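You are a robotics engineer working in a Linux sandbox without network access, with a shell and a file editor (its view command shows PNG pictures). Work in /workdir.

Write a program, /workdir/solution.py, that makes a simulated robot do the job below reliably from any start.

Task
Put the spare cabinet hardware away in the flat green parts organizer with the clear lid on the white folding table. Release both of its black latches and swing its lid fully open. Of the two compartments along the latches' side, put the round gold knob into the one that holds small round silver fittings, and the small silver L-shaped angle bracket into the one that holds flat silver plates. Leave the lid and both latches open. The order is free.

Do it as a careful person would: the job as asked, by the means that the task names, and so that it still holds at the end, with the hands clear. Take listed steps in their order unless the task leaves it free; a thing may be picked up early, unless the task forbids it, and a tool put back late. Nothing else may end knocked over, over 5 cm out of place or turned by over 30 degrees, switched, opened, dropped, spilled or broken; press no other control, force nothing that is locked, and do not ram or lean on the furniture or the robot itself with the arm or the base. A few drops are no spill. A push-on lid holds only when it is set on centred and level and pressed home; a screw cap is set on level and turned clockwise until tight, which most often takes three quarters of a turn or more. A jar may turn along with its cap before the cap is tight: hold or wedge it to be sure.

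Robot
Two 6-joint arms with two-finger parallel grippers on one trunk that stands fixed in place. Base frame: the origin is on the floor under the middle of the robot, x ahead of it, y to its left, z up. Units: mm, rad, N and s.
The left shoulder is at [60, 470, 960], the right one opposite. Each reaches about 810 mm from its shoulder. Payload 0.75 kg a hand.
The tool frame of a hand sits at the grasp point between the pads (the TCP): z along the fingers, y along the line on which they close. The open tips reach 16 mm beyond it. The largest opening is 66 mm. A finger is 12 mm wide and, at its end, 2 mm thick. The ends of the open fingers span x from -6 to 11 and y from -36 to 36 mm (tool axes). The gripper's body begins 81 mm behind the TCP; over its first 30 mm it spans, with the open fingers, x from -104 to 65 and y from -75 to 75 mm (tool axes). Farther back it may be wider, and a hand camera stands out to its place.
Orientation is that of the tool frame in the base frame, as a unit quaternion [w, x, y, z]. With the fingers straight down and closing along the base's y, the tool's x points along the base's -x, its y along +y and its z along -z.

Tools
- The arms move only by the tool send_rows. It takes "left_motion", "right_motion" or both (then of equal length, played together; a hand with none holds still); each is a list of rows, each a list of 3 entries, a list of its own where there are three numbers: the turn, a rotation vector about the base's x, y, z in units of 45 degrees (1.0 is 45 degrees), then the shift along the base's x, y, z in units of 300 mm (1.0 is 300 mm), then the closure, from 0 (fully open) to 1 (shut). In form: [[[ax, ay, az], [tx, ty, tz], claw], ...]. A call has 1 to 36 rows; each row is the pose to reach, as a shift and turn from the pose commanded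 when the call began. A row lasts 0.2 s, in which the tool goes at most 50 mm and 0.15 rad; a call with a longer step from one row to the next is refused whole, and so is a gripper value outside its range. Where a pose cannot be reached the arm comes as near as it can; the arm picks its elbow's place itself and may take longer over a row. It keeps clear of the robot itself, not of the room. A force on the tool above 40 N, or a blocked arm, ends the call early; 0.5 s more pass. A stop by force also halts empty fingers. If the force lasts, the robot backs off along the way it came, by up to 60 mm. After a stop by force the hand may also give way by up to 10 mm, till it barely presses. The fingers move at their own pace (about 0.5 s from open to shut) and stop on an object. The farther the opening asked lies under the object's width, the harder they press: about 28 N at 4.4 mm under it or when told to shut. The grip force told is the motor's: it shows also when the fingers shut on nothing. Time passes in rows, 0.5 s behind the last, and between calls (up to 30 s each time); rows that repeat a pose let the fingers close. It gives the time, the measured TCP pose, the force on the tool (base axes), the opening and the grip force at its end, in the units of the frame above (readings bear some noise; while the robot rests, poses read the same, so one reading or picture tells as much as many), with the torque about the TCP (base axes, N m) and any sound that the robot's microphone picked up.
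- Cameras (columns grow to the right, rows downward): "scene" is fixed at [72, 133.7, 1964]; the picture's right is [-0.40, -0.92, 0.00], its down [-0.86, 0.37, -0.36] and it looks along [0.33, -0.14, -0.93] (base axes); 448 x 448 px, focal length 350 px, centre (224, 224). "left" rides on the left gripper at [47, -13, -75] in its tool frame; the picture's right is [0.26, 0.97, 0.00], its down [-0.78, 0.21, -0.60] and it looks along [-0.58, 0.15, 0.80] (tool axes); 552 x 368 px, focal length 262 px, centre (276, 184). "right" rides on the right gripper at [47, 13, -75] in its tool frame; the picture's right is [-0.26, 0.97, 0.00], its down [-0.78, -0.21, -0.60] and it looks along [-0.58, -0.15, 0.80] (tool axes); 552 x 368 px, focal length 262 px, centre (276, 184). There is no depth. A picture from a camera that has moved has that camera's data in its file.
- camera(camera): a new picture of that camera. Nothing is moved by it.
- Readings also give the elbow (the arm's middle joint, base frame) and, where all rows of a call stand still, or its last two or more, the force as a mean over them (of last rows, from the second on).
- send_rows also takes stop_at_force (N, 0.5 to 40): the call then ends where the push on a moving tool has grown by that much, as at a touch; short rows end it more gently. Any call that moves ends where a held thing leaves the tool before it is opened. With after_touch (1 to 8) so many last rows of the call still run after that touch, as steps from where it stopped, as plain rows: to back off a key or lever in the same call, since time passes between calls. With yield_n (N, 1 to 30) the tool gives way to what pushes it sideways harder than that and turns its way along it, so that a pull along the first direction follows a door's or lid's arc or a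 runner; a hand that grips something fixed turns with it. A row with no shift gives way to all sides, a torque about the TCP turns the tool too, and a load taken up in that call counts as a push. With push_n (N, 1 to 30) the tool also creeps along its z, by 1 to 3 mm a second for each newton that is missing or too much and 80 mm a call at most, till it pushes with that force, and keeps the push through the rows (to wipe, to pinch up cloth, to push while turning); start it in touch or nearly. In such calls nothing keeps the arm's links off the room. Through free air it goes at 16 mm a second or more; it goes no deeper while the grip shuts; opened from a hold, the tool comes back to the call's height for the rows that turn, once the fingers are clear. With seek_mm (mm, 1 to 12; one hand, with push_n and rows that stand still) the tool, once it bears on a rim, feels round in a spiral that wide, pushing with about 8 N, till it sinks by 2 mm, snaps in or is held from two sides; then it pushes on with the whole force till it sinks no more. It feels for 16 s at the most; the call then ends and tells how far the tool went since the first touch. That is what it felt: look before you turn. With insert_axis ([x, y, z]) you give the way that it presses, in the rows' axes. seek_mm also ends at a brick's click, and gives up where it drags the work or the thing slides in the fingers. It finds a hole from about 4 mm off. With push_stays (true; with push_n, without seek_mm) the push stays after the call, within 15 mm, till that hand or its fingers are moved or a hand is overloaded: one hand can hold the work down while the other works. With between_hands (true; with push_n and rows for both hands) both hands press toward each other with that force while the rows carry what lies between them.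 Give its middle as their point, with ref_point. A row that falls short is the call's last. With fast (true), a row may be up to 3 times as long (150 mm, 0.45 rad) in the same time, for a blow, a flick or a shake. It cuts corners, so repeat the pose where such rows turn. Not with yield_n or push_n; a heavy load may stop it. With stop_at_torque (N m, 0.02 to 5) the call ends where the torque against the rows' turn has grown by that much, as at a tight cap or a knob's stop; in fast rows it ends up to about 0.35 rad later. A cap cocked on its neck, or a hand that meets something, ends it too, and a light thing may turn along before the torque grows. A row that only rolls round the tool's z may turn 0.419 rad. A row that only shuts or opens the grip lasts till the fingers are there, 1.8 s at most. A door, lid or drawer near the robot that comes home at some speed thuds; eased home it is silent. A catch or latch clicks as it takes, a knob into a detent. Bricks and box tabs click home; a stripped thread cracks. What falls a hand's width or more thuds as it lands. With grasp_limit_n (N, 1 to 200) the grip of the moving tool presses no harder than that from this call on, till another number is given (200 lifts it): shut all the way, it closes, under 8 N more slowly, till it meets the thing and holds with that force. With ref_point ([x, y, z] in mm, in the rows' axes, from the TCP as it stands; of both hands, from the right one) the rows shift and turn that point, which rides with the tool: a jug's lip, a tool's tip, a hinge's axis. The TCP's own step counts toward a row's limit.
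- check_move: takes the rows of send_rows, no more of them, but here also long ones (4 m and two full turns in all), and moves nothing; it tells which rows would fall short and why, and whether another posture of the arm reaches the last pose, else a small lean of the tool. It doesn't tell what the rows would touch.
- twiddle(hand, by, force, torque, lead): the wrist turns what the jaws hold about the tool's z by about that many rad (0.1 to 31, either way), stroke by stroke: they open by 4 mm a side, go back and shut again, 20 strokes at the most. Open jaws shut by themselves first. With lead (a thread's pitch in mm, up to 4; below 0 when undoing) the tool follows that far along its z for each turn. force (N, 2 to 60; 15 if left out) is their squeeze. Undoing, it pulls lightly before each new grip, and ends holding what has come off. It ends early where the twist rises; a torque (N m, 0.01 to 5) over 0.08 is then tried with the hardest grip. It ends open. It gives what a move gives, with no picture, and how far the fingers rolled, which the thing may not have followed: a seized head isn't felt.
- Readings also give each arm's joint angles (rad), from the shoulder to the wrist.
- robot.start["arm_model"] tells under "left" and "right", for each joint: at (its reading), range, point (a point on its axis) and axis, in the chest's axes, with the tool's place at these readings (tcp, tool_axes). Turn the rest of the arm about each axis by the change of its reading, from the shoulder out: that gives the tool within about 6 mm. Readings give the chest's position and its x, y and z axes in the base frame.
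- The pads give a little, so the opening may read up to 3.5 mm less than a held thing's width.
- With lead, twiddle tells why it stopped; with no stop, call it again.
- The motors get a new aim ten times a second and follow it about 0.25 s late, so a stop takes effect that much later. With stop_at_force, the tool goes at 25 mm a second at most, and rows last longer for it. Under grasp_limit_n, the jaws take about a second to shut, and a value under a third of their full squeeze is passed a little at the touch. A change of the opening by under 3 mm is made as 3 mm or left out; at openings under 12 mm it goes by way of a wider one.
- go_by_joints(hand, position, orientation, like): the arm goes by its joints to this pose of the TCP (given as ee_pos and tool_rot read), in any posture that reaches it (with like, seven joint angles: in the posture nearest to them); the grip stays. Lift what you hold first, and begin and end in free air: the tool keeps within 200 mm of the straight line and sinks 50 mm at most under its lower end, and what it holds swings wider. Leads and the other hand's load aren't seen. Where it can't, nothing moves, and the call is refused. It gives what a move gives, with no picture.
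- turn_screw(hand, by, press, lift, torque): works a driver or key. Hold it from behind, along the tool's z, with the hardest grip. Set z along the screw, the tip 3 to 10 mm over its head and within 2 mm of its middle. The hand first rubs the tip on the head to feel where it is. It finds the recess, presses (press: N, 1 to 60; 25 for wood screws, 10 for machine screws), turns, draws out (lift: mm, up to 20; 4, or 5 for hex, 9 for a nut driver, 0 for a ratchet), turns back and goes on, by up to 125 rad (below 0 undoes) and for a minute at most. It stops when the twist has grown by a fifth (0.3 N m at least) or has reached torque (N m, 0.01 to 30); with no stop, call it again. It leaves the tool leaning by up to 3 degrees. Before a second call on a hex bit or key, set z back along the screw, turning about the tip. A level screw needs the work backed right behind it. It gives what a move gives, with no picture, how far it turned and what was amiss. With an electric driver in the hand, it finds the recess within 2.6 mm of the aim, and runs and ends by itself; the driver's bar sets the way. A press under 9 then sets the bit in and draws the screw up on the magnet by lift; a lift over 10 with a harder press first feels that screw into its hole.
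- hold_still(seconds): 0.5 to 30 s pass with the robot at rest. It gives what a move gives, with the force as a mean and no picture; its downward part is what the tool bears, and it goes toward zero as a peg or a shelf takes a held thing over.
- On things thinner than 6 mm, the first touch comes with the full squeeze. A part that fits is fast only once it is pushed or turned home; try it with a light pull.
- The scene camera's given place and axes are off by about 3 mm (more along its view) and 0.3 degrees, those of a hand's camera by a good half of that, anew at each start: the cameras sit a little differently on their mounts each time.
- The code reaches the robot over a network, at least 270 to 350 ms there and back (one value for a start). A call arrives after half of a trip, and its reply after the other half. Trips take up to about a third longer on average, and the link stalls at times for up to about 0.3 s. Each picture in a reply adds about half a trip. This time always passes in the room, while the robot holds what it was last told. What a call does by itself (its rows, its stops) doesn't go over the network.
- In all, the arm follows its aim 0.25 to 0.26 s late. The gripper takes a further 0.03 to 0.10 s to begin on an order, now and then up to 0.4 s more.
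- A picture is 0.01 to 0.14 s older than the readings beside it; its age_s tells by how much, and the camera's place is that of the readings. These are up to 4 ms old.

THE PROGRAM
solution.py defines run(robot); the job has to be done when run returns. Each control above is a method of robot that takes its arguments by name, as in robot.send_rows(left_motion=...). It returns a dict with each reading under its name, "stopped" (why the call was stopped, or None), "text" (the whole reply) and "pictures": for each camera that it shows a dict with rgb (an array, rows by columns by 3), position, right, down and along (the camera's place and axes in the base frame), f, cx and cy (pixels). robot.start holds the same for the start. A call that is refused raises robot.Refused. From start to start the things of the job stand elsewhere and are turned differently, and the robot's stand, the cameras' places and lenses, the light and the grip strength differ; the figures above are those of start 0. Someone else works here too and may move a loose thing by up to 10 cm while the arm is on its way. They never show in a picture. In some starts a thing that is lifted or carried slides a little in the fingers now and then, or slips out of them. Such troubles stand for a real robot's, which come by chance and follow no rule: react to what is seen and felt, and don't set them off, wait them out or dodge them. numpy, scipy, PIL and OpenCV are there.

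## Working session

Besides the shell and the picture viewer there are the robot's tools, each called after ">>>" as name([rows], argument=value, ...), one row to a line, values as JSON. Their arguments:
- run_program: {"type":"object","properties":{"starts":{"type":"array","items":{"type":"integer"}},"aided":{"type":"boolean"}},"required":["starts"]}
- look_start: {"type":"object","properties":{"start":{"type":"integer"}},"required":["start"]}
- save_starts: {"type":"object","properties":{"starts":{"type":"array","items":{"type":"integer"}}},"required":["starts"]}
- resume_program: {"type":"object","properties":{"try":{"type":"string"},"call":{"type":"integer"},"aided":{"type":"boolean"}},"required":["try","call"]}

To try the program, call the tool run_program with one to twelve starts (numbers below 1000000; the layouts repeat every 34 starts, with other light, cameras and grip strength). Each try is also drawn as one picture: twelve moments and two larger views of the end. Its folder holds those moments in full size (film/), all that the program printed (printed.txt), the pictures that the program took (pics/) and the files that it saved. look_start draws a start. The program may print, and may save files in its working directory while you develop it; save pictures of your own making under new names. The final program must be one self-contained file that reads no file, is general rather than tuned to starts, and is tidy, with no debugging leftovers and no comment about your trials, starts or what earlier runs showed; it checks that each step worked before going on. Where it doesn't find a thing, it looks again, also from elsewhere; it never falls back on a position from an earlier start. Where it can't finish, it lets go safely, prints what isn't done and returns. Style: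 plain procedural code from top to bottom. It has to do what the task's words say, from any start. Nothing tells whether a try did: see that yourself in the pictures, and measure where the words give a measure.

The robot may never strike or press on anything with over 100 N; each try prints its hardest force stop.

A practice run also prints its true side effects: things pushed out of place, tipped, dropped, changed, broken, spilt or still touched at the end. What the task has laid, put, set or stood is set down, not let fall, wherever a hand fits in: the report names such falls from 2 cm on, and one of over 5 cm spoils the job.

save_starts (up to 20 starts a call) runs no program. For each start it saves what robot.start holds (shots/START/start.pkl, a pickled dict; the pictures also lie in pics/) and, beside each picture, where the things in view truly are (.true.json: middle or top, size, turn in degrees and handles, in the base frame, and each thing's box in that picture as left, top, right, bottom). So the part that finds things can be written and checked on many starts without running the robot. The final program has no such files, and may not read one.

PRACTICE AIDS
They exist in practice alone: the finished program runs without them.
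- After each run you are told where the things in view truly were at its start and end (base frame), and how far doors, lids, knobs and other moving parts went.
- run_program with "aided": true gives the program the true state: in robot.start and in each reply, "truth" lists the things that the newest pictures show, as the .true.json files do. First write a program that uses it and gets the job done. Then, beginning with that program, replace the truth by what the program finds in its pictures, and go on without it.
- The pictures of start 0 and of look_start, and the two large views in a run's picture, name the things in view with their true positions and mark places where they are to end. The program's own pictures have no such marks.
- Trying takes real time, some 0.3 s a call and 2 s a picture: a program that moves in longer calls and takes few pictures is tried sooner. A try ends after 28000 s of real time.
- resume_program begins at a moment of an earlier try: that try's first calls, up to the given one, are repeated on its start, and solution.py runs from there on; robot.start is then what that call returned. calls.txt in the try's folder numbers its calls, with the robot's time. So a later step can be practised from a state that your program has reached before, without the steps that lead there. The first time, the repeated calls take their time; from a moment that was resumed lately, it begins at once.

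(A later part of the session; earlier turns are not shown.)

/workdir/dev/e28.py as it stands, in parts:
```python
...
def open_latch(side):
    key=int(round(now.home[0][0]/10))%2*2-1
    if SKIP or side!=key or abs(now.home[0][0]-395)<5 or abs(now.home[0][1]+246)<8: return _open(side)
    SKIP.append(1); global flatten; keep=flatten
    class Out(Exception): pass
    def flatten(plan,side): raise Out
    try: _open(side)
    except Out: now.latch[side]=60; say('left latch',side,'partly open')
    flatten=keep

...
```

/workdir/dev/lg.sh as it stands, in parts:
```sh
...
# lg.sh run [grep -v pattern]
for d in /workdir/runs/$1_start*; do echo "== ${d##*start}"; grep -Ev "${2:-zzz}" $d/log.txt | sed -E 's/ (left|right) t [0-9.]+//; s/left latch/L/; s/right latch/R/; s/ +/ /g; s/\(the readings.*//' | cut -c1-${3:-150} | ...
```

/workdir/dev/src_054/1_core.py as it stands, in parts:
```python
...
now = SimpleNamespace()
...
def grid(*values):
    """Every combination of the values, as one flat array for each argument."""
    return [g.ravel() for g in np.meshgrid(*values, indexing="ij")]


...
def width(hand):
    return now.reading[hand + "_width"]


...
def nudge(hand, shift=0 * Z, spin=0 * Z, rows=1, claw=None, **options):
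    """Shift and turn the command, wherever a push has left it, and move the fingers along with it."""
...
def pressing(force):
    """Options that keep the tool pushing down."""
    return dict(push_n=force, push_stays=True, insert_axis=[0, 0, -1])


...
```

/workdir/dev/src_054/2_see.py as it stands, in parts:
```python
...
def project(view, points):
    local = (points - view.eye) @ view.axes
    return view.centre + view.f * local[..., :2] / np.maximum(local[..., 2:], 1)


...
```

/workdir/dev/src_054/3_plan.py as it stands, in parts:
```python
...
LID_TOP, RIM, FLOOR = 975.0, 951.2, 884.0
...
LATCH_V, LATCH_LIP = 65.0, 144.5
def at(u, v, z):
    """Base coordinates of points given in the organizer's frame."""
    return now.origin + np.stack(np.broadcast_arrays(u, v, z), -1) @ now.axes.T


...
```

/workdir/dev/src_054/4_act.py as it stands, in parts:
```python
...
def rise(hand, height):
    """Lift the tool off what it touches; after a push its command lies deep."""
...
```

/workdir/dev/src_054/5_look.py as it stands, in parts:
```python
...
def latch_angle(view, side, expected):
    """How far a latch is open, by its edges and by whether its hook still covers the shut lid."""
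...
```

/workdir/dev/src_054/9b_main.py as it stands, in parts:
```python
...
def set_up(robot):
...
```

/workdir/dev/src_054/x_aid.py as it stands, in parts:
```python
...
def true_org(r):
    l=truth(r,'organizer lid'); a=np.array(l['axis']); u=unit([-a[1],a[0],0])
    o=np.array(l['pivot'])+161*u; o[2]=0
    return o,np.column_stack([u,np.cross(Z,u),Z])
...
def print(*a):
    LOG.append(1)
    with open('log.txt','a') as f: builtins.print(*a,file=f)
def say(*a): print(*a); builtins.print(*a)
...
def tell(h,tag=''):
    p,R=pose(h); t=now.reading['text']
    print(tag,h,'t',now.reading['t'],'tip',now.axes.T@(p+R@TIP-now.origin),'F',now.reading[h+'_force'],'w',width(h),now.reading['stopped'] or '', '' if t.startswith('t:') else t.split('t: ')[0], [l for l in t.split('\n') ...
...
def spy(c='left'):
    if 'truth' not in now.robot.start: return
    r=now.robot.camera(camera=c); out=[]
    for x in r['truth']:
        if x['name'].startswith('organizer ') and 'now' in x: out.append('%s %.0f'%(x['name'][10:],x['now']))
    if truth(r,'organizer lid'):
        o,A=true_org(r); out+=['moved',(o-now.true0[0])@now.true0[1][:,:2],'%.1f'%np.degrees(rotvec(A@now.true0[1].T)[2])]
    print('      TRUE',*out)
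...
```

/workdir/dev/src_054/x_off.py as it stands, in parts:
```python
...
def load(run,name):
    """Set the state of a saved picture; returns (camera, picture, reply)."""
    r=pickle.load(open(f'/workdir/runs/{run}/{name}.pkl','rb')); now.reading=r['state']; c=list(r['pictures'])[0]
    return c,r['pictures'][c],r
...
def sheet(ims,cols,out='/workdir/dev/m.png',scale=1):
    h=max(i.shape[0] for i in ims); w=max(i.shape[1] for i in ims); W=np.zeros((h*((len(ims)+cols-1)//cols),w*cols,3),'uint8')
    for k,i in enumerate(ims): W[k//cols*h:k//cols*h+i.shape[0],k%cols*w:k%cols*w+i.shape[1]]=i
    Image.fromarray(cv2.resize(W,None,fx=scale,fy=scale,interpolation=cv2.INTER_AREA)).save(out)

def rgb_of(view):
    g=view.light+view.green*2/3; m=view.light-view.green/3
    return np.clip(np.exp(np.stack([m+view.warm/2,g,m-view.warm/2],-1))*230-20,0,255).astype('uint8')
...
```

View /workdir/dev/sheet0.png

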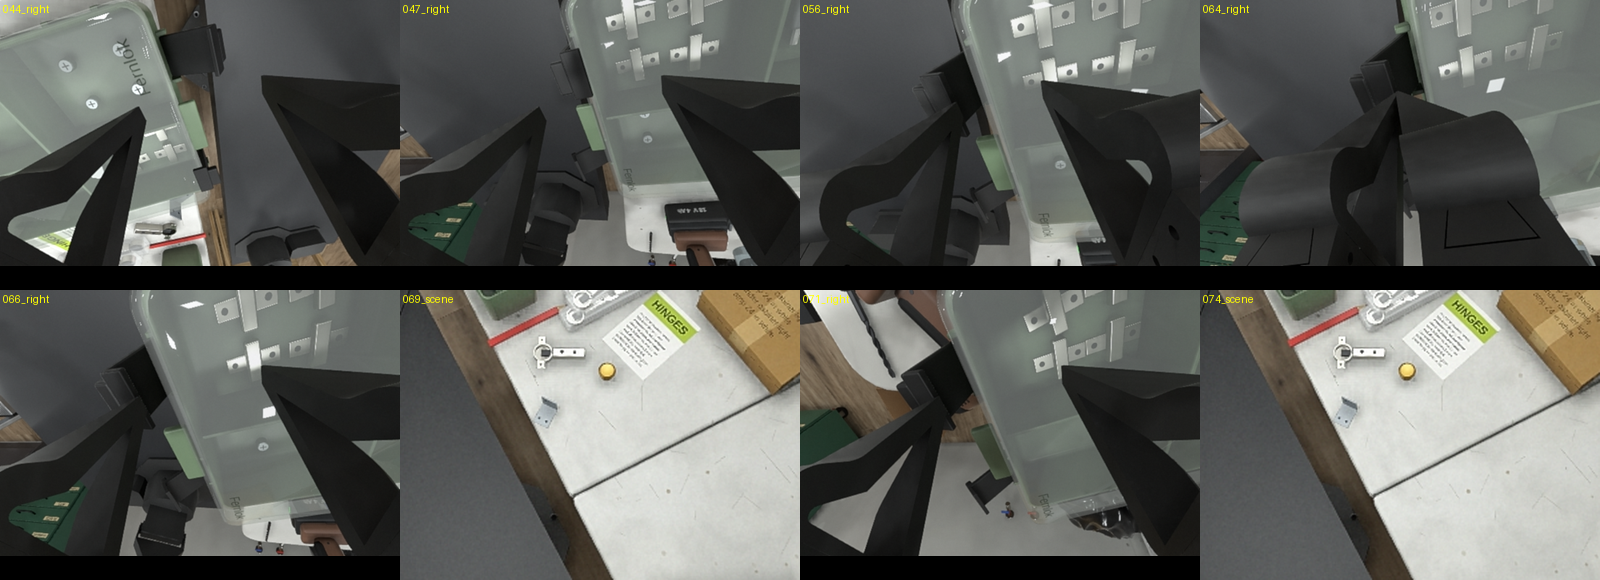

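```bash
cd /workdir; python - <<'E'
from PIL import Image
d='runs/056_start2063/pics/'
S=Image.new('RGB',(1500,1000))
for i,(n,b) in enumerate([('018_right',(230,0,480,250)),('025_right',(150,0,400,250)),('028_right',(150,0,400,250)),('056_right',(100,0,350,250)),('064_right',(150,0,400,250)),('066_right',(80,0,330,250))]):
    im=Image.open(d+n+'.png').convert('RGB').crop(b).resize((500,500),Image.LANCZOS).point(lambda v:int(255*(v/255)**0.55))
    S.paste(im,(500*(i%3),500*(i//3)))
S.save('dev/m.png')
E
for s in 2055 2056 2061 2062; do echo == $s; grep -E "^(set|open|lever|eased|shut|in |pried)|TRUE|latch" runs/056_start$s/log.txt | sed -E 's/ (left|right) t ([0-9.]+)//; s/left latch/L/; s/right latch/R/; s/ +/ /g; s/\(the readings.*//' | cut -c1-110 | grep -v "^set" | awk '/^ TRUE/{printf " |%s", substr($0,6); next}{printf "\n%s",$0}' | grep -v "^open.*w [23]" | cut -c1-170; done
```

```text
== 2055

open 5.0 tip [143.9 64.4 980.3] F [8.4, 10.2, 20.9] w 48.8  | L 0 R 30 lid -0 moved [-1.7 -1.5] 0.0
eased tip [145.5 66.9 980.2] F [-4.6, -7.6, -1.8] w 48.4 
eased tip [147.1 69.4 985. ] F [-7.9, -12.1, -6.3] w 48.2 
shut 5.4 tip [168. 65.1 987. ] F [4.1, 5.7, -0.7] w 0.0  | L 0 R 30 lid -0 moved [-1.7 -1.5] 0.0
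 latch 1 30.00
in tip [163.5 63.8 963. ] F [11.0, 14.8, 1.7] w 0.0 
pried tip [170.9 67.2 962.8] F [11.1, 14.4, -0.9] w 23.7  | L 0 R 60 lid -0 moved [-9.4 -2.1] 0.6 | L 0 R 60 lid -0 moved [-9.4 -2.1] 0.6
 latch 1 60.00
open 5.2 tip [146. -65.5 984.7] F [13.4, 17.9, 23.1] w 48.2  | L 31 R 60 lid -0 moved [-8.4 -1.4] 0.7
eased tip [147.8 -61.7 985.4] F [-3.4, -8.8, 2.3] w 48.2 
eased tip [150.3 -58.7 985.7] F [-8.6, -17.6, -4.9] w 48.1 
eased tip [151.4 -58.8 992.7] F [-10.0, -19.6, -6.4] w 48.0 
shut 6.3 tip [171.3 -60. 988.9] F [8.9, 16.0, 6.1] w 0.0  | L 31 R 60 lid -0 moved [-6.5 2.2] 1.8
 latch -1 35.00
in tip [164.4 -63.7 960.8] F [9.4, 15.9, -1.0] w 0.0 
pried tip [167.4 -62.7 962. ] F [12.6, 16.2, 6.2] w 22.1  | L 60 R 60 lid -0 moved [-14.3 2.6] 1.3 | L 60 R 60 lid -0 moved [-14.3 2.6] 1.3
 latch -1 60.00 | L 60 R 60 lid -0 moved [-14.3 2.6] 1.3
== 2056
 | L 0 R 0 lid -0 moved [19.3 22.1] -5.1
open 4.9 tip [141.2 62.7 981.7] F [12.5, -20.3, 21.2] w 49.2  | L 0 R 27 lid -0 moved [15.1 19.4] -5.1
eased tip [144.8 64.1 981.2] F [-4.7, 4.1, 4.1] w 49.1 
eased tip [149.1 65.5 982.1] F [-11.3, 14.4, -3.9] w 48.5 
eased tip [150.9 65.9 986.6] F [-12.4, 16.4, -6.1] w 48.2 
shut 8.7 tip [170.9 63.7 976.4] F [14.8, -18.2, 3.7] w 0.0  | L 0 R 29 lid -0 moved [20.3 22.4] -5.7
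 latch 1 30.00
in tip [165.2 65.1 966.3] F [2.3, -3.8, 6.2] w 0.0 
pried tip [172.4 64.4 962. ] F [14.1, -20.0, 2.3] w 23.5  | L 0 R 60 lid -0 moved [13. 18.6] -5.1 | L 0 R 60 lid -0 moved [13. 18.6] -5.1
 latch 1 60.00
open 4.2 tip [138.1 -65.6 982. ] F [15.4, -20.0, 18.1] w 49.0  | L 24 R 60 lid -0 moved [ 9.9 17.2] -5.7
eased tip [139.9 -64.8 982.7] F [-1.4, 0.1, 6.6] w 49.0 
eased tip [143.1 -61.9 982.7] F [-12.8, 11.8, -0.3] w 48.8 
eased tip [145.8 -61. 982.4] F [-17.2, 18.0, -4.4] w 48.4 
eased tip [147.2 -61.7 988.7] F [-16.0, 16.3, -5.8] w 48.4 
shut 7.3 tip [166.5 -66. 974.9] F [19.0, -19.9, 2.3] w 0.0  | L 29 R 60 lid -0 moved [13.1 19.2] -4.6
 latch -1 30.00
in tip [163. -65.6 969.7] F [7.2, -8.0, 11.5] w 0.0 
pried tip [173.6 -65.6 964.9] F [10.5, -9.7, -0.2] w 23.2  | L 60 R 60 lid -0 moved [ 6.3 21.7] -4.6 | L 60 R 60 lid -0 moved [ 6.3 21.7] -4.6
 latch -1 10.00
open 5.8 tip [148.2 -73.9 983.1] F [12.7, -14.8, 24.3] w 47.2  | L 60 R 60 lid -0 moved [ 4.1 19.3] -5.1
eased tip [148.8 -73.1 983.3] F [-4.8, 6.1, 10.0] w 48.0 
eased tip [150.2 -71.2 983.2] F [-8.6, 9.5, 5.3] w 48.0 
eased tip [151.5 -69.4 983. ] F [-11.7, 11.7, 0.9] w 47.9 
eased tip [152.8 -67.8 984.7] F [-14.1, 15.1, -1.3] w 47.8 
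shut 8.1 tip [163.8 -67.6 980.6] F [14.4, -20.9, 7.1] w 0.0  | L 60 R 60 lid -0 moved [24.3 10.7] -2.3
 latch -1 60.00 | L 60 R 60 lid -0 moved [24.3 10.7] -2.3
== 2061
 | L 0 R 0 lid -0 moved [15.2 25.2] 8.6
open 5.1 tip [142.1 64.8 982.3] F [10.5, -23.7, 23.3] w 49.1  | L 0 R 28 lid -0 moved [13.2 24.1] 8.6
eased tip [146.6 65.2 982.2] F [-5.0, 8.0, 3.4] w 48.6 
eased tip [150.1 66.4 983.5] F [-9.8, 16.4, -3.4] w 48.3 
eased tip [151.5 67.6 987.9] F [-11.4, 19.0, -6.5] w 48.1 
shut 9.2 tip [170.3 65.3 979.4] F [11.7, -21.4, 3.2] w 0.0  | L 0 R 31 lid -0 moved [16.3 27.1] 7.4
 latch 1 35.00
in tip [165. 64.7 964.4] F [0.3, 0.4, -9.5] w 0.0 
pried tip [171.5 67.6 962.4] F [11.7, -22.3, 3.5] w 23.5  | L 0 R 60 lid -0 moved [10.3 24.3] 8.0 | L 0 R 60 lid -0 moved [10.3 24.3] 8.0
 latch 1 60.00
open 4.9 tip [140.2 -67. 981.4] F [13.0, -22.3, 19.5] w 48.9  | L 26 R 60 lid -0 moved [10.4 23.3] 8.0
eased tip [141.9 -65.6 980.6] F [0.3, -1.7, 8.6] w 48.9 
eased tip [145.2 -64.5 981.5] F [-4.8, 5.5, 2.3] w 48.6 
eased tip [150. -63.7 982. ] F [-13.0, 18.1, -3.4] w 48.3 
eased tip [151.1 -64.3 987.4] F [-12.6, 17.0, -4.7] w 48.3 
shut 8.9 tip [170.2 -69.2 977.1] F [14.7, -21.5, 1.6] w 0.0  | L 28 R 60 lid -0 moved [15.1 23.8] 9.1
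 latch -1 30.00
in tip [163.9 -65.3 967.2] F [-1.2, 5.0, -7.5] w 0.0 
pried tip [171.2 -65.2 966.5] F [12.5, -19.6, 4.1] w 23.8  | L 60 R 60 lid -0 moved [ 6.3 22.6] 8.6 | L 60 R 60 lid -0 moved [ 6.3 22.6] 8.6
 latch -1 10.00
open 6.2 tip [139.4 -68.2 981.4] F [15.1, -22.2, 22.7] w 48.6  | L 60 R 60 lid -0 moved [ 2.6 19.7] 8.0
eased tip [140.8 -66.9 982.1] F [6.2, -7.8, 13.3] w 48.3 
eased tip [143.8 -64.3 982.9] F [-5.8, 9.2, 4.8] w 48.3 
shut 8.3 tip [160.2 -63.5 979.3] F [11.2, -21.2, 13.2] w 0.0  | L 60 R 60 lid -0 moved [33.2 13.8] 13.7
 latch -1 50.00
in tip [174.5 -66. 955.7] F [6.9, -9.4, 15.6] w 0.0 
pried tip [172.7 -63.2 960.2] F [7.6, -10.9, 5.4] w 22.7  | L 60 R 60 lid -0 moved [27.2 -8.3] 20.8 | L 60 R 60 lid -0 moved [28.2 -8.3] 20.8
 latch -1 60.00 | L 60 R 60 lid -0 moved [28.2 -8.3] 20.8
== 2062
 | L 0 R 0 lid -0 moved [-41.7 -39.3] -12.1 | L 0 R 0 lid -0 moved [-32.6 -25.5] -17.8 | L 0 R 0 lid -0 moved [-35. -23.5] -19.0
open 5.0 tip [136.2 66.7 981.9] F [15.4, 21.3, 21.0] w 49.0  | L 0 R 16 lid -0 moved [-29.2 -22.9] -19.6
eased tip [139.9 66.2 983.3] F [-2.1, 0.4, 7.4] w 49.0 
eased tip [144.7 64.3 983.7] F [-11.2, -11.8, -0.8] w 48.6 
shut 7.8 tip [162.1 63.1 980.6] F [13.9, 18.4, 9.0] w 0.0  | L 0 R 16 lid -0 moved [ -1.8 -21. ] -25.6
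 latch 1 20.00
in tip [163.2 66.6 986.2] F [3.4, 7.2, 23.1] w 0.0 
pried tip [170.3 65.3 986.8] F [9.6, 12.3, 18.0] w 23.9  | L 0 R 12 lid -0 moved [ -1.8 -21. ] -25.6 | L 0 R 22 lid -0 moved [ -1.8 -21. ] -25.6
 latch 1 20.00
in tip [163.2 64.9 966.4] F [15.2, 13.3, 6.3] w 0.0 
pried tip [171.3 63.7 965.3] F [14.0, 14.6, 3.2] w 23.6  | L 0 R 60 lid -0 moved [ -8.9 -18. ] -24.9 | L 0 R 60 lid -0 moved [ -8.9 -18. ] -24.9
 latch 1 60.00
open 4.9 tip [143.5 -64.8 978.9] F [15.5, 19.1, 22.1] w 49.1  | L 30 R 60 lid -0 moved [-11.5 -14.6] -24.9
eased tip [148. -67.1 980.1] F [-9.3, -8.0, 0.9] w 48.4 
eased tip [151.7 -68.9 981.1] F [-14.1, -14.3, -7.4] w 47.8 
shut 8.5 tip [169.9 -67.1 977.8] F [14.1, 15.6, 3.7] w 0.0  | L 30 R 60 lid -0 moved [ -8.2 -20.2] -24.9
 latch -1 35.00
in tip [163.1 -65.2 966.6] F [-3.4, -4.7, -8.5] w 0.0 
pried tip [171.9 -65.2 963.3] F [16.3, 16.5, 3.4] w 23.6  | L 60 R 60 lid -0 moved [-14.4 -14.2] -24.9 | L 60 R 60 lid -0 moved [-14.4 -14.2] -24.9
 latch -1 60.00 | L 60 R 60 lid -0 moved [-14.4 -14.2] -24.9
```

View /workdir/dev/m.png

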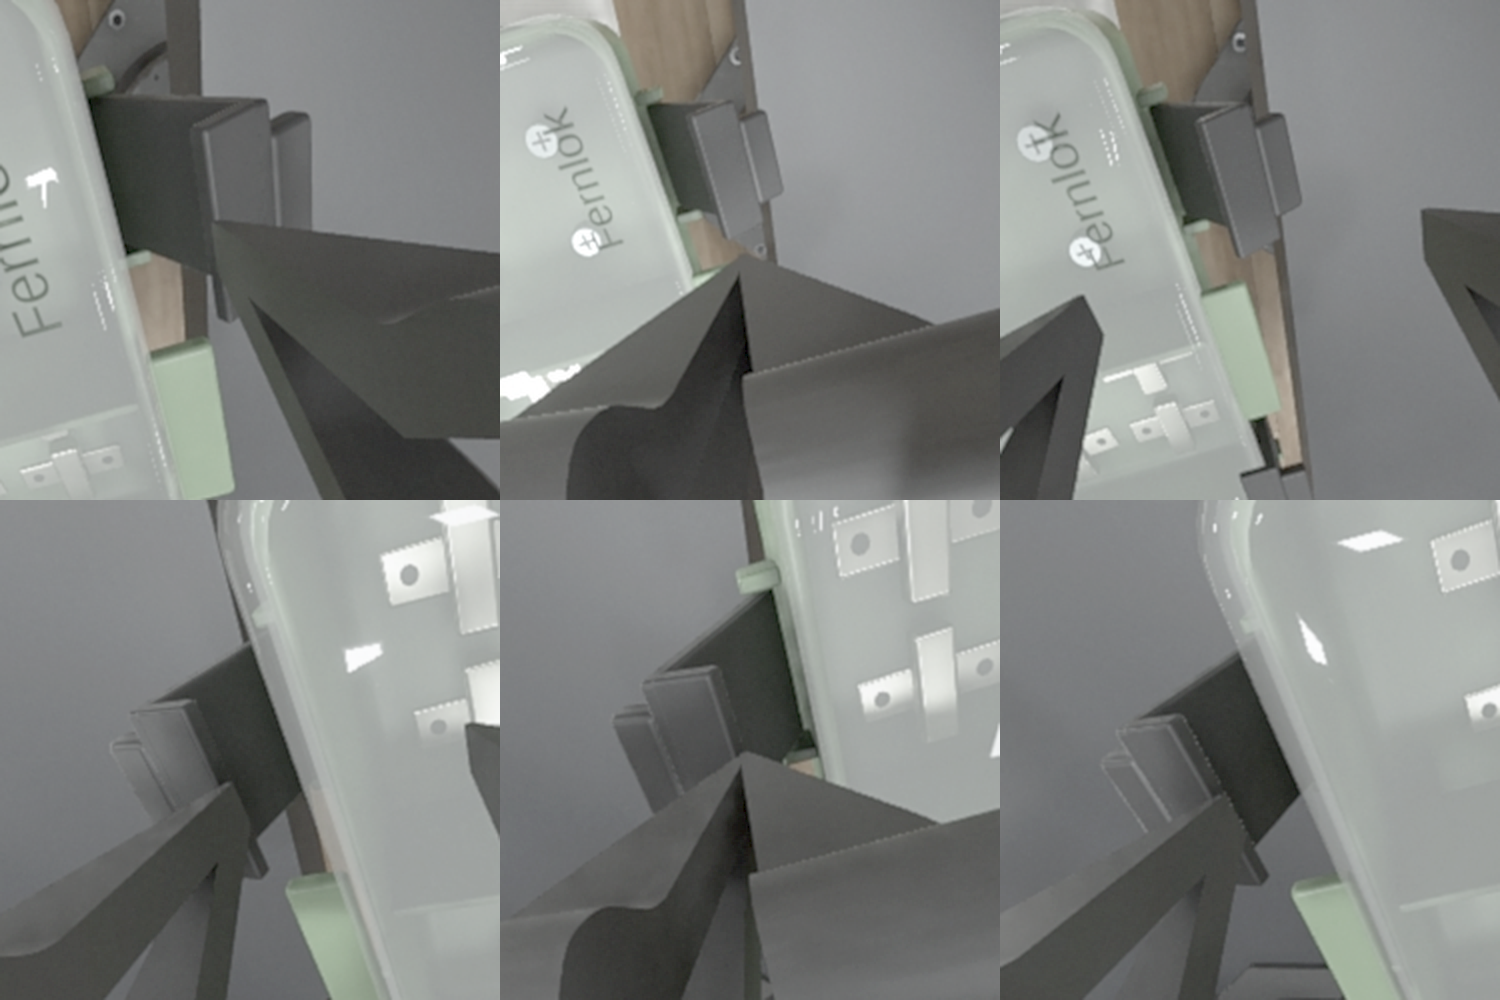

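```bash
cd /workdir; cat > dev/e31.py <<'E'
def dev_begin(robot):
    class W:
        start=pickle.load(open('/workdir/runs/056_start2063/start.pkl','rb'))
        def __getattr__(s,k): return getattr(robot,k)
    set_up(W()); now.true0=true_org(W.start)
    now.reading=robot.hold_still(seconds=0.5) if 'right_width' not in robot.start else robot.start
    now.origin,now.axes=now.true0
    now.adrift['right']=True
def run(robot):
    try:
        dev_begin(robot); hand='right'; way=now.axes[:,0]; now.claw[hand]=1-48/66
        tell(hand,'start'); spy(hand)
        nudge(hand,-(width(hand)-13)/2*way,rows=6,claw=1-13/66,**pressing(13))
        tell(hand,'back'); spy(hand)
        rise(hand,60); tell(hand,'risen'); spy(hand)
    except Exception:
        import traceback; say(traceback.format_exc())
E
./mk e31
```

```text
(no output)
```

>>> resume_program(try="056_start2063", call=46, aided=true)

```text
start 2063: the program ran to its end; ended at 85 s after 6 calls; force stops 0; side effects: organizer was pushed out of place; organizer left latch is still touched; picture: runs/057_start2063/film.png
truly, at the start (base frame, mm): organizer left latch middle [209.0, -91.0, 957.0], turned to 0.0 degrees (shut 0.0, open 60.0); organizer right latch middle [223.0, -220.0, 957.0], turned to 0.0 degrees (shut 0.0, open 60.0); organizer lid middle [373.0, -138.0, 970.0], turned to -0.0 degrees (shut 0.0, open 105.0); brass cabinet knob middle [407.0, 74.0, 893.0], turned -51.0 degrees; organizer's front right compartment top [306.0, -203.0, 884.0], turned -82.0 degrees; angle bracket middle [273.0, 60.0, 900.0], turned -145.0 degrees; organizer's front left compartment top [293.0, -90.0, 884.0], turned -82.0 degrees; impact driver middle [380.0, -450.0, 1018.0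], turned 10.0 degrees; impact driver chuck middle [459.0, -436.0, 1071.0], turned to 0.0 degrees (shut 0.0, open 360.0); impact driver battery middle [385.0, -449.0, 908.0], turned 10.0 degrees; green parts cup middle [320.0, 310.0, 935.0], turned -90.0 degrees; plinth clip pack middle [400.0, 440.0, 896.0], turned 0.0 degrees; impact driver battery release catch middle [444.0, -439.0, 908.0], turned to -0.0 degrees (shut 0.0, open 14.0); cam fitting middle [305.0, 325.0, 890.0], turned -95.0 degrees; lid middle [550.0, -640.0, 1120.0], turned -90.0 degrees; cam fitting middle [335.0, 325.0, 890.0], turned -93.0 degrees
truly, at the end (base frame, mm): organizer left latch middle [224.0, -87.0, 1003.0], turned to 26.3 degrees (shut 0.0, open 60.0); organizer right latch middle [225.0, -218.0, 993.0], turned to 59.4 degrees (shut 0.0, open 60.0); organizer lid middle [404.0, -130.0, 994.0], turned to -0.0 degrees (shut 0.0, open 105.0); brass cabinet knob middle [407.0, 74.0, 893.0], turned -51.0 degrees; organizer's front right compartment top [325.0, -198.0, 920.0], turned -81.0 degrees; angle bracket middle [273.0, 60.0, 900.0], turned -145.0 degrees; organizer's front left compartment top [311.0, -85.0, 919.0], turned -81.0 degrees; hinge mounting plate middle [277.0, -64.0, 929.0], turned -83.0 degrees; hinge mounting plate middle [284.0, -112.0, 929.0], turned -81.0 degrees; hinge mounting plate middle [339.0, -57.0, 919.0], turned -78.0 degrees; hinge mounting plate middle [346.0, -105.0, 920.0], turned -84.0 degrees; cam fitting middle [353.0, -170.0, 921.0], turned -88.0 degrees; parts organizer middle [393.0, -132.0, 941.0], turned -83.0 degrees; cam fitting middle [360.0, -218.0, 922.0], turned -84.0 degrees; door damper middle [432.0, -65.0, 908.0], turned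 -80.0 degrees; fluted dowel middle [445.0, -160.0, 906.0], turned -79.0 degrees
truly, parts that move: organizer left latch turns from 0 (shut) to 60 (open) degrees: 0 at the start, 0 to 26.6 on the way, 26.3 at the end; organizer right latch turns from 0 (shut) to 60 (open) degrees: 0 at the start, 0 to 59.4 on the way, 59.4 at the end; organizer lid turns from 0 (shut) to 105 (open) degrees: -0 at the start, -0 to -0 on the way, -0 at the end; impact driver chuck turns from 0 (shut) to 360 (open) degrees: 0 at the start, 0 to 0 on the way, 0 at the end; impact driver battery release catch turns from 0 (shut) to 14 (open) degrees: -0 at the start, -0 to -0 on the way, -0 at the end
```

```bash
cd /workdir; cat runs/057_start2063/log.txt | cut -c1-200; ls runs/057_start2063/pics; python - <<'E'
from PIL import Image
import glob
fs=sorted(glob.glob('runs/057_start2063/pics/*right.png'))[-3:]
S=Image.new('RGB',(1650,1100))
for i,f in enumerate(fs):
    im=Image.open(f).convert('RGB').point(lambda v:int(255*(v/255)**0.55))
    S.paste(im,(550*i,0)); S.paste(im.crop((130,40,330,280)).resize((550,660),Image.LANCZOS),(550*i,400))
S.save('dev/m.png')
E
```

```text
start right t 78.5 tip [127.9 -63.7 973.8] F [11.7, 17.3, 21.3] w 45.6  taken 
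      TRUE left latch 22 right latch 59 lid -0 moved [-9.7 -4.4] 0.6
back right t 81.2 tip [134.6 -64.5 975.2] F [-15.1, -16.8, 15.7] w 14.2   
      TRUE left latch 15 right latch 59 lid -0 moved [-11.7  -5.7] 0.0
risen right t 84.0 tip [ 123.9  -63.5 1021.6] F [-3.6, -9.3, -6.1] w 12.5   
      TRUE left latch 26 right latch 59 lid -0 moved [-26.8  -4.5] 0.6
057_right.json
057_right.png
058_right.json
058_right.png
061_right.json
061_right.png
064_right.json
064_right.png
```

View /workdir/dev/m.png

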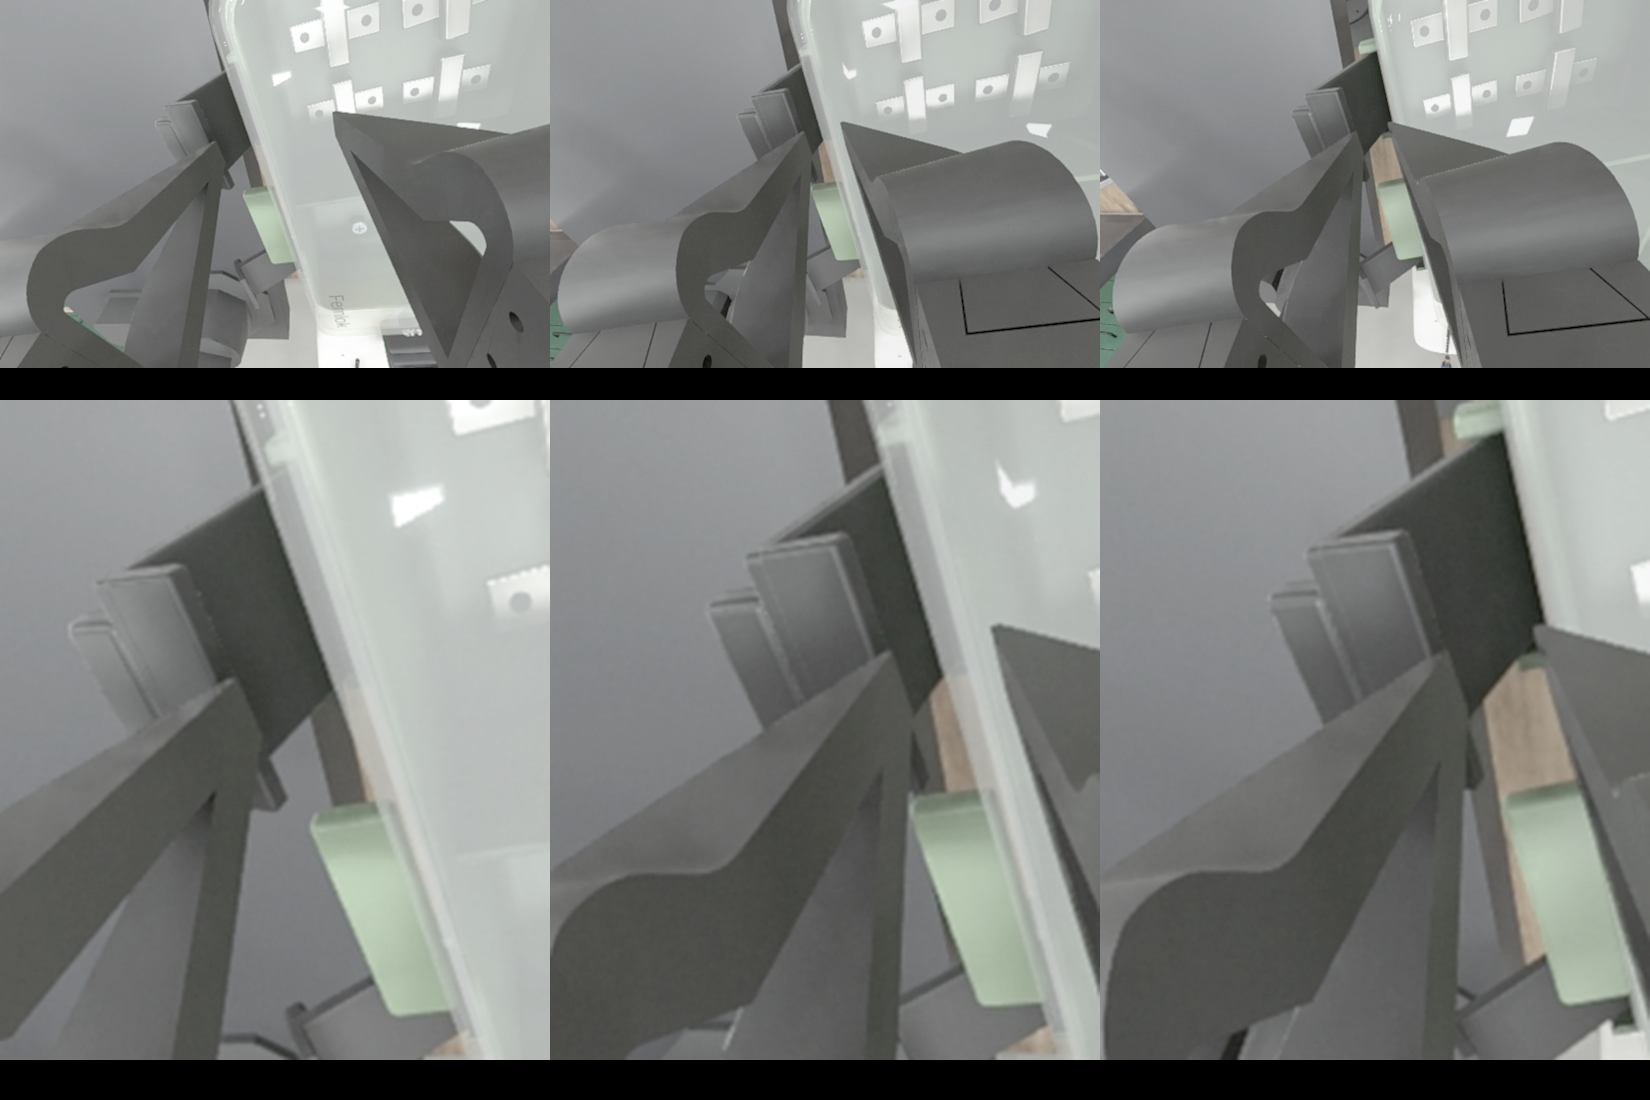

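```bash
cd /workdir; python - <<'E'
s=open('dev/e31.py').read()
s=s.replace("nudge(hand,-(width(hand)-13)/2*way,rows=6,claw=1-13/66,**pressing(13))","nudge(hand, (width(hand) / 2 - 2) * way + 6 * Z, rows=6, claw=1)")
open('dev/e31.py','w').write(s)
E
./mk e31
```

```text
(no output)
```

>>> resume_program(try="056_start2063", call=46, aided=true)

```text
start 2063: the program ran to its end; ended at 85 s after 6 calls; force stops 0; side effects: organizer was pushed out of place; organizer left latch is still touched; picture: runs/058_start2063/film.png
truly, at the start (base frame, mm): organizer left latch middle [209.0, -91.0, 957.0], turned to 0.0 degrees (shut 0.0, open 60.0); organizer right latch middle [223.0, -220.0, 957.0], turned to 0.0 degrees (shut 0.0, open 60.0); organizer lid middle [373.0, -138.0, 970.0], turned to -0.0 degrees (shut 0.0, open 105.0); brass cabinet knob middle [407.0, 74.0, 893.0], turned -51.0 degrees; organizer's front right compartment top [306.0, -203.0, 884.0], turned -82.0 degrees; angle bracket middle [273.0, 60.0, 900.0], turned -145.0 degrees; organizer's front left compartment top [293.0, -90.0, 884.0], turned -82.0 degrees; impact driver middle [380.0, -450.0, 1018.0], turned 10.0 degrees; impact driver chuck middle [459.0, -436.0, 1071.0], turned to 0.0 degrees (shut 0.0, open 360.0); impact driver battery middle [385.0, -449.0, 908.0], turned 10.0 degrees; green parts cup middle [320.0, 310.0, 935.0], turned -90.0 degrees; plinth clip pack middle [400.0, 440.0, 896.0], turned 0.0 degrees; impact driver battery release catch middle [444.0, -439.0, 908.0], turned to -0.0 degrees (shut 0.0, open 14.0); cam fitting middle [305.0, 325.0, 890.0], turned -95.0 degrees; lid middle [550.0, -640.0, 1120.0], turned -90.0 degrees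; cam fitting middle [335.0, 325.0, 890.0], turned -93.0 degrees
truly, at the end (base frame, mm): organizer left latch middle [196.0, -89.0, 1008.0], turned to 27.3 degrees (shut 0.0, open 60.0); organizer right latch middle [196.0, -220.0, 998.0], turned to 59.4 degrees (shut 0.0, open 60.0); organizer lid middle [375.0, -134.0, 996.0], turned to -0.0 degrees (shut 0.0, open 105.0); brass cabinet knob middle [407.0, 74.0, 893.0], turned -51.0 degrees; organizer's front right compartment top [295.0, -200.0, 923.0], turned -82.0 degrees; angle bracket middle [273.0, 60.0, 900.0], turned -145.0 degrees; organizer's front left compartment top [282.0, -87.0, 923.0], turned -82.0 degrees; hinge mounting plate middle [248.0, -66.0, 933.0], turned -84.0 degrees; hinge mounting plate middle [254.0, -114.0, 933.0], turned -82.0 degrees; hinge mounting plate middle [310.0, -59.0, 923.0], turned -79.0 degrees; hinge mounting plate middle [316.0, -108.0, 923.0], turned -84.0 degrees; cam fitting middle [322.0, -173.0, 924.0], turned -88.0 degrees; parts organizer middle [364.0, -135.0, 942.0], turned -83.0 degrees; cam fitting middle [328.0, -222.0, 924.0], turned -84.0 degrees; door damper middle [402.0, -69.0, 910.0], turned -80.0 degrees; fluted dowel middle [413.0, -164.0, 907.0], turned -79.0 degrees
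truly, parts that move: organizer left latch turns from 0 (shut) to 60 (open) degrees: 0 at the start, 0 to 28.6 on the way, 27.3 at the end; organizer right latch turns from 0 (shut) to 60 (open) degrees: 0 at the start, 0 to 59.4 on the way, 59.4 at the end; organizer lid turns from 0 (shut) to 105 (open) degrees: -0 at the start, -0 to -0 on the way, -0 at the end; impact driver chuck turns from 0 (shut) to 360 (open) degrees: 0 at the start, 0 to 0 on the way, 0 at the end; impact driver battery release catch turns from 0 (shut) to 14 (open) degrees: -0 at the start, -0 to -0 on the way, -0 at the end
```

```bash
cd /workdir; cat runs/058_start2063/log.txt | cut -c1-200
```

```text
start right t 78.5 tip [127.9 -63.7 973.8] F [10.5, 16.5, 21.9] w 45.6  taken 
      TRUE left latch 22 right latch 59 lid -0 moved [-9.7 -4.4] 0.6
back right t 81.2 tip [157.8 -63.7 973.9] F [6.9, 11.5, 18.9] w 0.0   
      TRUE left latch 29 right latch 59 lid -0 moved [-8.8 -5.5] 0.6
risen right t 84.0 tip [ 159.2  -64.2 1028.6] F [2.5, 5.5, 3.0] w 0.0   
      TRUE left latch 27 right latch 59 lid -0 moved [ 2.4 -5.3] 0.0
```

```bash
cd /workdir; python - <<'E'
s=open('dev/e31.py').read()
s=s.replace("nudge(hand, (width(hand) / 2 - 2) * way + 6 * Z, rows=6, claw=1)","""nudge(hand,-(width(hand)-4)/2*way,rows=6,claw=1-4/66,**pressing(13))
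        tell(hand,'back'); spy(hand)
        for k in range(3):
            nudge(hand,-10*way,rows=3,**pressing(13))
            tell(hand,'back'); spy(hand)""")
open('dev/e31.py','w').write(s)
E
./mk e31
```

```text
(no output)
```

>>> resume_program(try="056_start2063", call=46, aided=true)

```text
start 2063: the program ran to its end; ended at 91 s after 13 calls; force stops 0; side effects: organizer was pushed out of place; organizer left latch is still touched; picture: runs/059_start2063/film.png
truly, at the start (base frame, mm): organizer left latch middle [209.0, -91.0, 957.0], turned to 0.0 degrees (shut 0.0, open 60.0); organizer right latch middle [223.0, -220.0, 957.0], turned to 0.0 degrees (shut 0.0, open 60.0); organizer lid middle [373.0, -138.0, 970.0], turned to -0.0 degrees (shut 0.0, open 105.0); brass cabinet knob middle [407.0, 74.0, 893.0], turned -51.0 degrees; organizer's front right compartment top [306.0, -203.0, 884.0], turned -82.0 degrees; angle bracket middle [273.0, 60.0, 900.0], turned -145.0 degrees; organizer's front left compartment top [293.0, -90.0, 884.0], turned -82.0 degrees; impact driver middle [380.0, -450.0, 1018.0], turned 10.0 degrees; impact driver chuck middle [459.0, -436.0, 1071.0], turned to 0.0 degrees (shut 0.0, open 360.0); impact driver battery middle [385.0, -449.0, 908.0], turned 10.0 degrees; green parts cup middle [320.0, 310.0, 935.0], turned -90.0 degrees; plinth clip pack middle [400.0, 440.0, 896.0], turned 0.0 degrees; impact driver battery release catch middle [444.0, -439.0, 908.0], turned to -0.0 degrees (shut 0.0, open 14.0); cam fitting middle [305.0, 325.0, 890.0], turned -95.0 degrees; lid middle [550.0, -640.0, 1120.0], turned -90.0 degrees; cam fitting middle [335.0, 325.0, 890.0], turned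 -93.0 degrees
truly, at the end (base frame, mm): organizer left latch middle [264.0, -81.0, 997.0], turned to 25.6 degrees (shut 0.0, open 60.0); organizer right latch middle [265.0, -212.0, 988.0], turned to 59.5 degrees (shut 0.0, open 60.0); organizer lid middle [443.0, -124.0, 992.0], turned to -0.0 degrees (shut 0.0, open 105.0); brass cabinet knob middle [407.0, 74.0, 893.0], turned -51.0 degrees; organizer's front right compartment top [367.0, -193.0, 917.0], turned -81.0 degrees; angle bracket middle [273.0, 60.0, 900.0], turned -145.0 degrees; organizer's front left compartment top [352.0, -80.0, 915.0], turned -81.0 degrees; hinge mounting plate middle [317.0, -59.0, 924.0], turned -83.0 degrees; hinge mounting plate middle [325.0, -107.0, 925.0], turned -81.0 degrees; hinge mounting plate middle [379.0, -52.0, 916.0], turned -78.0 degrees; hinge mounting plate middle [387.0, -100.0, 917.0], turned -84.0 degrees; cam fitting middle [395.0, -165.0, 919.0], turned -88.0 degrees; parts organizer middle [434.0, -126.0, 939.0], turned -83.0 degrees; door damper middle [472.0, -60.0, 907.0], turned -79.0 degrees; fluted dowel middle [488.0, -154.0, 905.0], turned -78.0 degrees; fluted dowel middle [495.0, -200.0, 906.0], turned -85.0 degrees
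truly, parts that move: organizer left latch turns from 0 (shut) to 60 (open) degrees: 0 at the start, 0 to 25.6 on the way, 25.6 at the end; organizer right latch turns from 0 (shut) to 60 (open) degrees: 0 at the start, 0 to 59.5 on the way, 59.5 at the end; organizer lid turns from 0 (shut) to 105 (open) degrees: -0 at the start, -0 to -0 on the way, -0 at the end; impact driver chuck turns from 0 (shut) to 360 (open) degrees: 0 at the start, 0 to 0 on the way, 0 at the end; impact driver battery release catch turns from 0 (shut) to 14 (open) degrees: -0 at the start, -0 to -0 on the way, -0 at the end
```

```bash
cd /workdir; cat runs/059_start2063/log.txt | cut -c1-200
```

```text
start right t 78.5 tip [127.9 -63.7 973.8] F [10.5, 16.5, 21.9] w 45.6  taken 
      TRUE left latch 22 right latch 59 lid -0 moved [-9.7 -4.4] 0.6
back right t 81.2 tip [131.1 -66.1 976. ] F [-14.9, -14.1, 17.9] w 4.9   
      TRUE left latch 13 right latch 59 lid -0 moved [-18.6  -5.6] -0.6
back right t 83.1 tip [121.7 -66.4 975.7] F [-16.7, -14.8, 16.7] w 5.0   
      TRUE left latch 12 right latch 59 lid -0 moved [-26.7  -6.7] -0.6
back right t 85.0 tip [112.2 -67.1 975.3] F [-17.5, -17.2, 18.1] w 5.2   
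      TRUE left latch 12 right latch 59 lid -0 moved [-35.8  -6.7] -0.6
back right t 87.2 tip [102.5 -68.2 975.6] F [-19.3, -18.0, 19.1] w 5.3   
      TRUE left latch 12 right latch 59 lid -0 moved [-45.   -7.7] -0.6
back right t 87.2 tip [102.5 -68.2 975.6] F [-19.3, -18.0, 19.1] w 5.3   
      TRUE left latch 12 right latch 59 lid -0 moved [-45.   -7.7] -0.6
risen right t 90.4 tip [  89.8  -65.4 1018.1] F [2.9, 4.0, 1.4] w 3.5   
      TRUE left latch 26 right latch 60 lid -0 moved [-67.3  -4.4] 1.1
```

```bash
cd /workdir; python - <<'E'
s=open('dev/e31.py').read()
a=s.index("        nudge(hand,-(width"); b=s.index("    except Exception")
s=s[:a]+"""        nudge(hand, (width(hand) / 2 - 2) * way + 6 * Z, rows=6, claw=1)
        tell(hand,'shut'); spy(hand)
        for k in range(4):
            nudge(hand,6*way-8*Z,rows=3)
            tell(hand,'down'); spy(hand)
        rise(hand,60); tell(hand,'risen'); spy(hand)
"""+s[b:]
open('dev/e31.py','w').write(s)
E
./mk e31
```

```text
(no output)
```

>>> resume_program(try="056_start2063", call=46, aided=true)

```text
start 2063: the program ran to its end; ended at 93 s after 14 calls; force stops 0; side effects: none; picture: runs/060_start2063/film.png
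truly, at the start (base frame, mm): organizer left latch middle [209.0, -91.0, 957.0], turned to 0.0 degrees (shut 0.0, open 60.0); organizer right latch middle [223.0, -220.0, 957.0], turned to 0.0 degrees (shut 0.0, open 60.0); organizer lid middle [373.0, -138.0, 970.0], turned to -0.0 degrees (shut 0.0, open 105.0); brass cabinet knob middle [407.0, 74.0, 893.0], turned -51.0 degrees; organizer's front right compartment top [306.0, -203.0, 884.0], turned -82.0 degrees; angle bracket middle [273.0, 60.0, 900.0], turned -145.0 degrees; organizer's front left compartment top [293.0, -90.0, 884.0], turned -82.0 degrees; impact driver middle [380.0, -450.0, 1018.0], turned 10.0 degrees; impact driver chuck middle [459.0, -436.0, 1071.0], turned to 0.0 degrees (shut 0.0, open 360.0); impact driver battery middle [385.0, -449.0, 908.0], turned 10.0 degrees; green parts cup middle [320.0, 310.0, 935.0], turned -90.0 degrees; plinth clip pack middle [400.0, 440.0, 896.0], turned 0.0 degrees; impact driver battery release catch middle [444.0, -439.0, 908.0], turned to -0.0 degrees (shut 0.0, open 14.0); cam fitting middle [305.0, 325.0, 890.0], turned -95.0 degrees; lid middle [550.0, -640.0, 1120.0], turned -90.0 degrees; cam fitting middle [335.0, 325.0, 890.0], turned -93.0 degrees
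truly, at the end (base frame, mm): organizer left latch middle [186.0, -92.0, 941.0], turned to 60.0 degrees (shut 0.0, open 60.0); organizer right latch middle [203.0, -221.0, 941.0], turned to 59.5 degrees (shut 0.0, open 60.0); organizer lid middle [378.0, -133.0, 970.0], turned to -0.0 degrees (shut 0.0, open 105.0); brass cabinet knob middle [407.0, 74.0, 893.0], turned -51.0 degrees; organizer's front right compartment top [312.0, -199.0, 884.0], turned -81.0 degrees; angle bracket middle [273.0, 60.0, 900.0], turned -145.0 degrees; organizer's front left compartment top [297.0, -86.0, 884.0], turned -81.0 degrees; hinge mounting plate middle [262.0, -65.0, 889.0], turned -83.0 degrees; hinge mounting plate middle [269.0, -113.0, 889.0], turned -81.0 degrees; hinge mounting plate middle [325.0, -58.0, 889.0], turned -78.0 degrees; hinge mounting plate middle [332.0, -106.0, 889.0], turned -84.0 degrees; parts organizer middle [376.0, -133.0, 916.0], turned -83.0 degrees; cam fitting middle [346.0, -219.0, 890.0], turned -84.0 degrees; door damper middle [418.0, -66.0, 891.0], turned -79.0 degrees; fluted dowel middle [431.0, -160.0, 889.0], turned -78.0 degrees; fluted dowel middle [438.0, -207.0, 889.0], turned -86.0 degrees
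truly, parts that move: organizer left latch turns from 0 (shut) to 60 (open) degrees: 0 at the start, 0 to 60 on the way, 60 at the end; organizer right latch turns from 0 (shut) to 60 (open) degrees: 0 at the start, 0 to 59.5 on the way, 59.5 at the end; organizer lid turns from 0 (shut) to 105 (open) degrees: -0 at the start, -0 to -0 on the way, -0 at the end; impact driver chuck turns from 0 (shut) to 360 (open) degrees: 0 at the start, 0 to 0 on the way, 0 at the end; impact driver battery release catch turns from 0 (shut) to 14 (open) degrees: -0 at the start, -0 to -0 on the way, -0 at the end
```

```bash
cd /workdir; cat runs/060_start2063/log.txt | cut -c1-200
```

```text
start right t 78.5 tip [127.9 -63.7 973.8] F [10.5, 16.5, 21.9] w 45.6  taken 
      TRUE left latch 22 right latch 59 lid -0 moved [-9.7 -4.4] 0.6
shut right t 81.2 tip [157.3 -63.9 974.7] F [6.9, 11.5, 19.0] w 0.0   
      TRUE left latch 28 right latch 59 lid -0 moved [-8.8 -5.5] 0.6
down right t 83.1 tip [166.8 -63.9 971.4] F [2.0, 5.8, 23.1] w 0.0   
      TRUE left latch 42 right latch 59 lid -0 moved [-8.8 -5.5] 0.6
down right t 85.0 tip [171.2 -62.3 952.1] F [3.7, 4.1, 6.6] w 0.0   
      TRUE left latch 51 right latch 59 lid -0 moved [-8.8 -5.5] 0.6
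down right t 87.2 tip [176.1 -61.4 943.5] F [5.2, 8.6, 10.1] w 0.0   
      TRUE left latch 60 right latch 59 lid -0 moved [-8.8 -5.5] 0.6
down right t 89.0 tip [176.1 -61.4 943.5] F [9.9, 10.8, 19.5] w 0.0   
      TRUE left latch 60 right latch 60 lid -0 moved [-8.8 -5.5] 0.6
risen right t 91.8 tip [183.1 -62.9 989.7] F [1.2, 5.7, 4.5] w 0.0   
      TRUE left latch 60 right latch 60 lid -0 moved [-6.  -5.2] 1.1
```

```bash
cd /workdir; cat dev/all.py; grep -n -B3 "latch -1 10" runs/056_start2056/log.txt runs/056_start2061/log.txt | cut -c1-200; ls runs/056_start2056/*.pkl runs/056_start2061/*.pkl; ls runs/*/latch*.pkl | wc -l; cat > dev/l1.py <<'E'
exec(open('/workdir/dev/all.py').read())
import glob,sys
note=lambda *a:None
def ld(f):
    d=pickle.load(open(f,'rb')); v=SimpleNamespace(**{k:(x.astype('float32') if getattr(x,'size',0)>99 else x) for k,x in d['view'].items()})
    now.origin,now.axes,now.latch,now.lid=d['origin'],d['axes'],d['latch'],0
    return d,v
if __name__=='__main__':
  ims=[]
  for f in sorted(glob.glob('runs/056_start2056/latch*')+glob.glob('runs/056_start2061/latch*')):
    d,v=ld(f); side=d['side']
    a=latch_angle(v,side,60); print(f,d['angle'],a)
    if abs(a-d['angle'])>20:
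        hook = at(*grid(np.arange(146, 153.0), side * LATCH_V + np.arange(-15, 16.0,3), [LID_TOP + 2]))
        im=cv2.resize(rgb_of(v),None,fx=2,fy=2)
        for p in project(v,hook): cv2.circle(im,tuple((2*p).astype(int).tolist()),1,(255,0,0))
        for p in project(v,hook-16*now.axes[:,0]): cv2.circle(im,tuple((2*p).astype(int).tolist()),1,(0,0,255))
        ims.append(im)
  sheet(ims,2,scale=0.75)
E
python dev/l1.py
```

```text
import glob,time
exec(''.join(open(f).read() for f in sorted(glob.glob('/workdir/src/[0-9]*.py'))+['/workdir/src/x_aid.py','/workdir/src/x_off.py']))
runs/056_start2056/log.txt-65-      TRUE left latch 60 right latch 60 lid -0 moved [ 6.3 21.7] -4.6
runs/056_start2056/log.txt-66-    sight left [0.76, 0.84, 0.99] [ 0.1  0.1  0.1  0.4  0.5  0.3  0.   0.1  0.  -0.  -0.6 -0.1]
runs/056_start2056/log.txt-67-    angles -1 [0.58, 0.39, 0.52]
runs/056_start2056/log.txt:68:    latch -1 10.00
--
runs/056_start2061/log.txt-65-      TRUE left latch 60 right latch 60 lid -0 moved [ 6.3 22.6] 8.6
runs/056_start2061/log.txt-66-    sight left [0.76, 0.87, 0.99] [ 0.2  0.3  0.3  0.4  0.7  0.4  0.   0.1 -0.1 -0.  -0.6 -0.2]
runs/056_start2061/log.txt-67-    angles -1 [0.7, 0.52, 0.47]
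runs/056_start2061/log.txt:68:    latch -1 10.00
runs/056_start2056/latch032.pkl
runs/056_start2056/latch041.pkl
runs/056_start2056/latch058.pkl
runs/056_start2056/latch067.pkl
runs/056_start2056/latch087.pkl
runs/056_start2056/spot006.pkl
runs/056_start2056/start.pkl
runs/056_start2061/latch031.pkl
runs/056_start2061/latch040.pkl
runs/056_start2061/latch058.pkl
runs/056_start2061/latch067.pkl
runs/056_start2061/latch084.pkl
runs/056_start2061/latch093.pkl
runs/056_start2061/spot006.pkl
runs/056_start2061/start.pkl
455
runs/056_start2056/latch032.pkl 29.2 30.0
runs/056_start2056/latch041.pkl 60.0 60.0
runs/056_start2056/latch058.pkl 29.2 30.0
runs/056_start2056/latch067.pkl 60.0 10.0
runs/056_start2056/latch087.pkl 60.0 60.0
runs/056_start2061/latch031.pkl 31.0 35.0
runs/056_start2061/latch040.pkl 60.0 60.0
runs/056_start2061/latch058.pkl 28.2 30.0
runs/056_start2061/latch067.pkl 60.0 10.0
runs/056_start2061/latch084.pkl 60.0 60.0
runs/056_start2061/latch093.pkl 60.0 60.0
```

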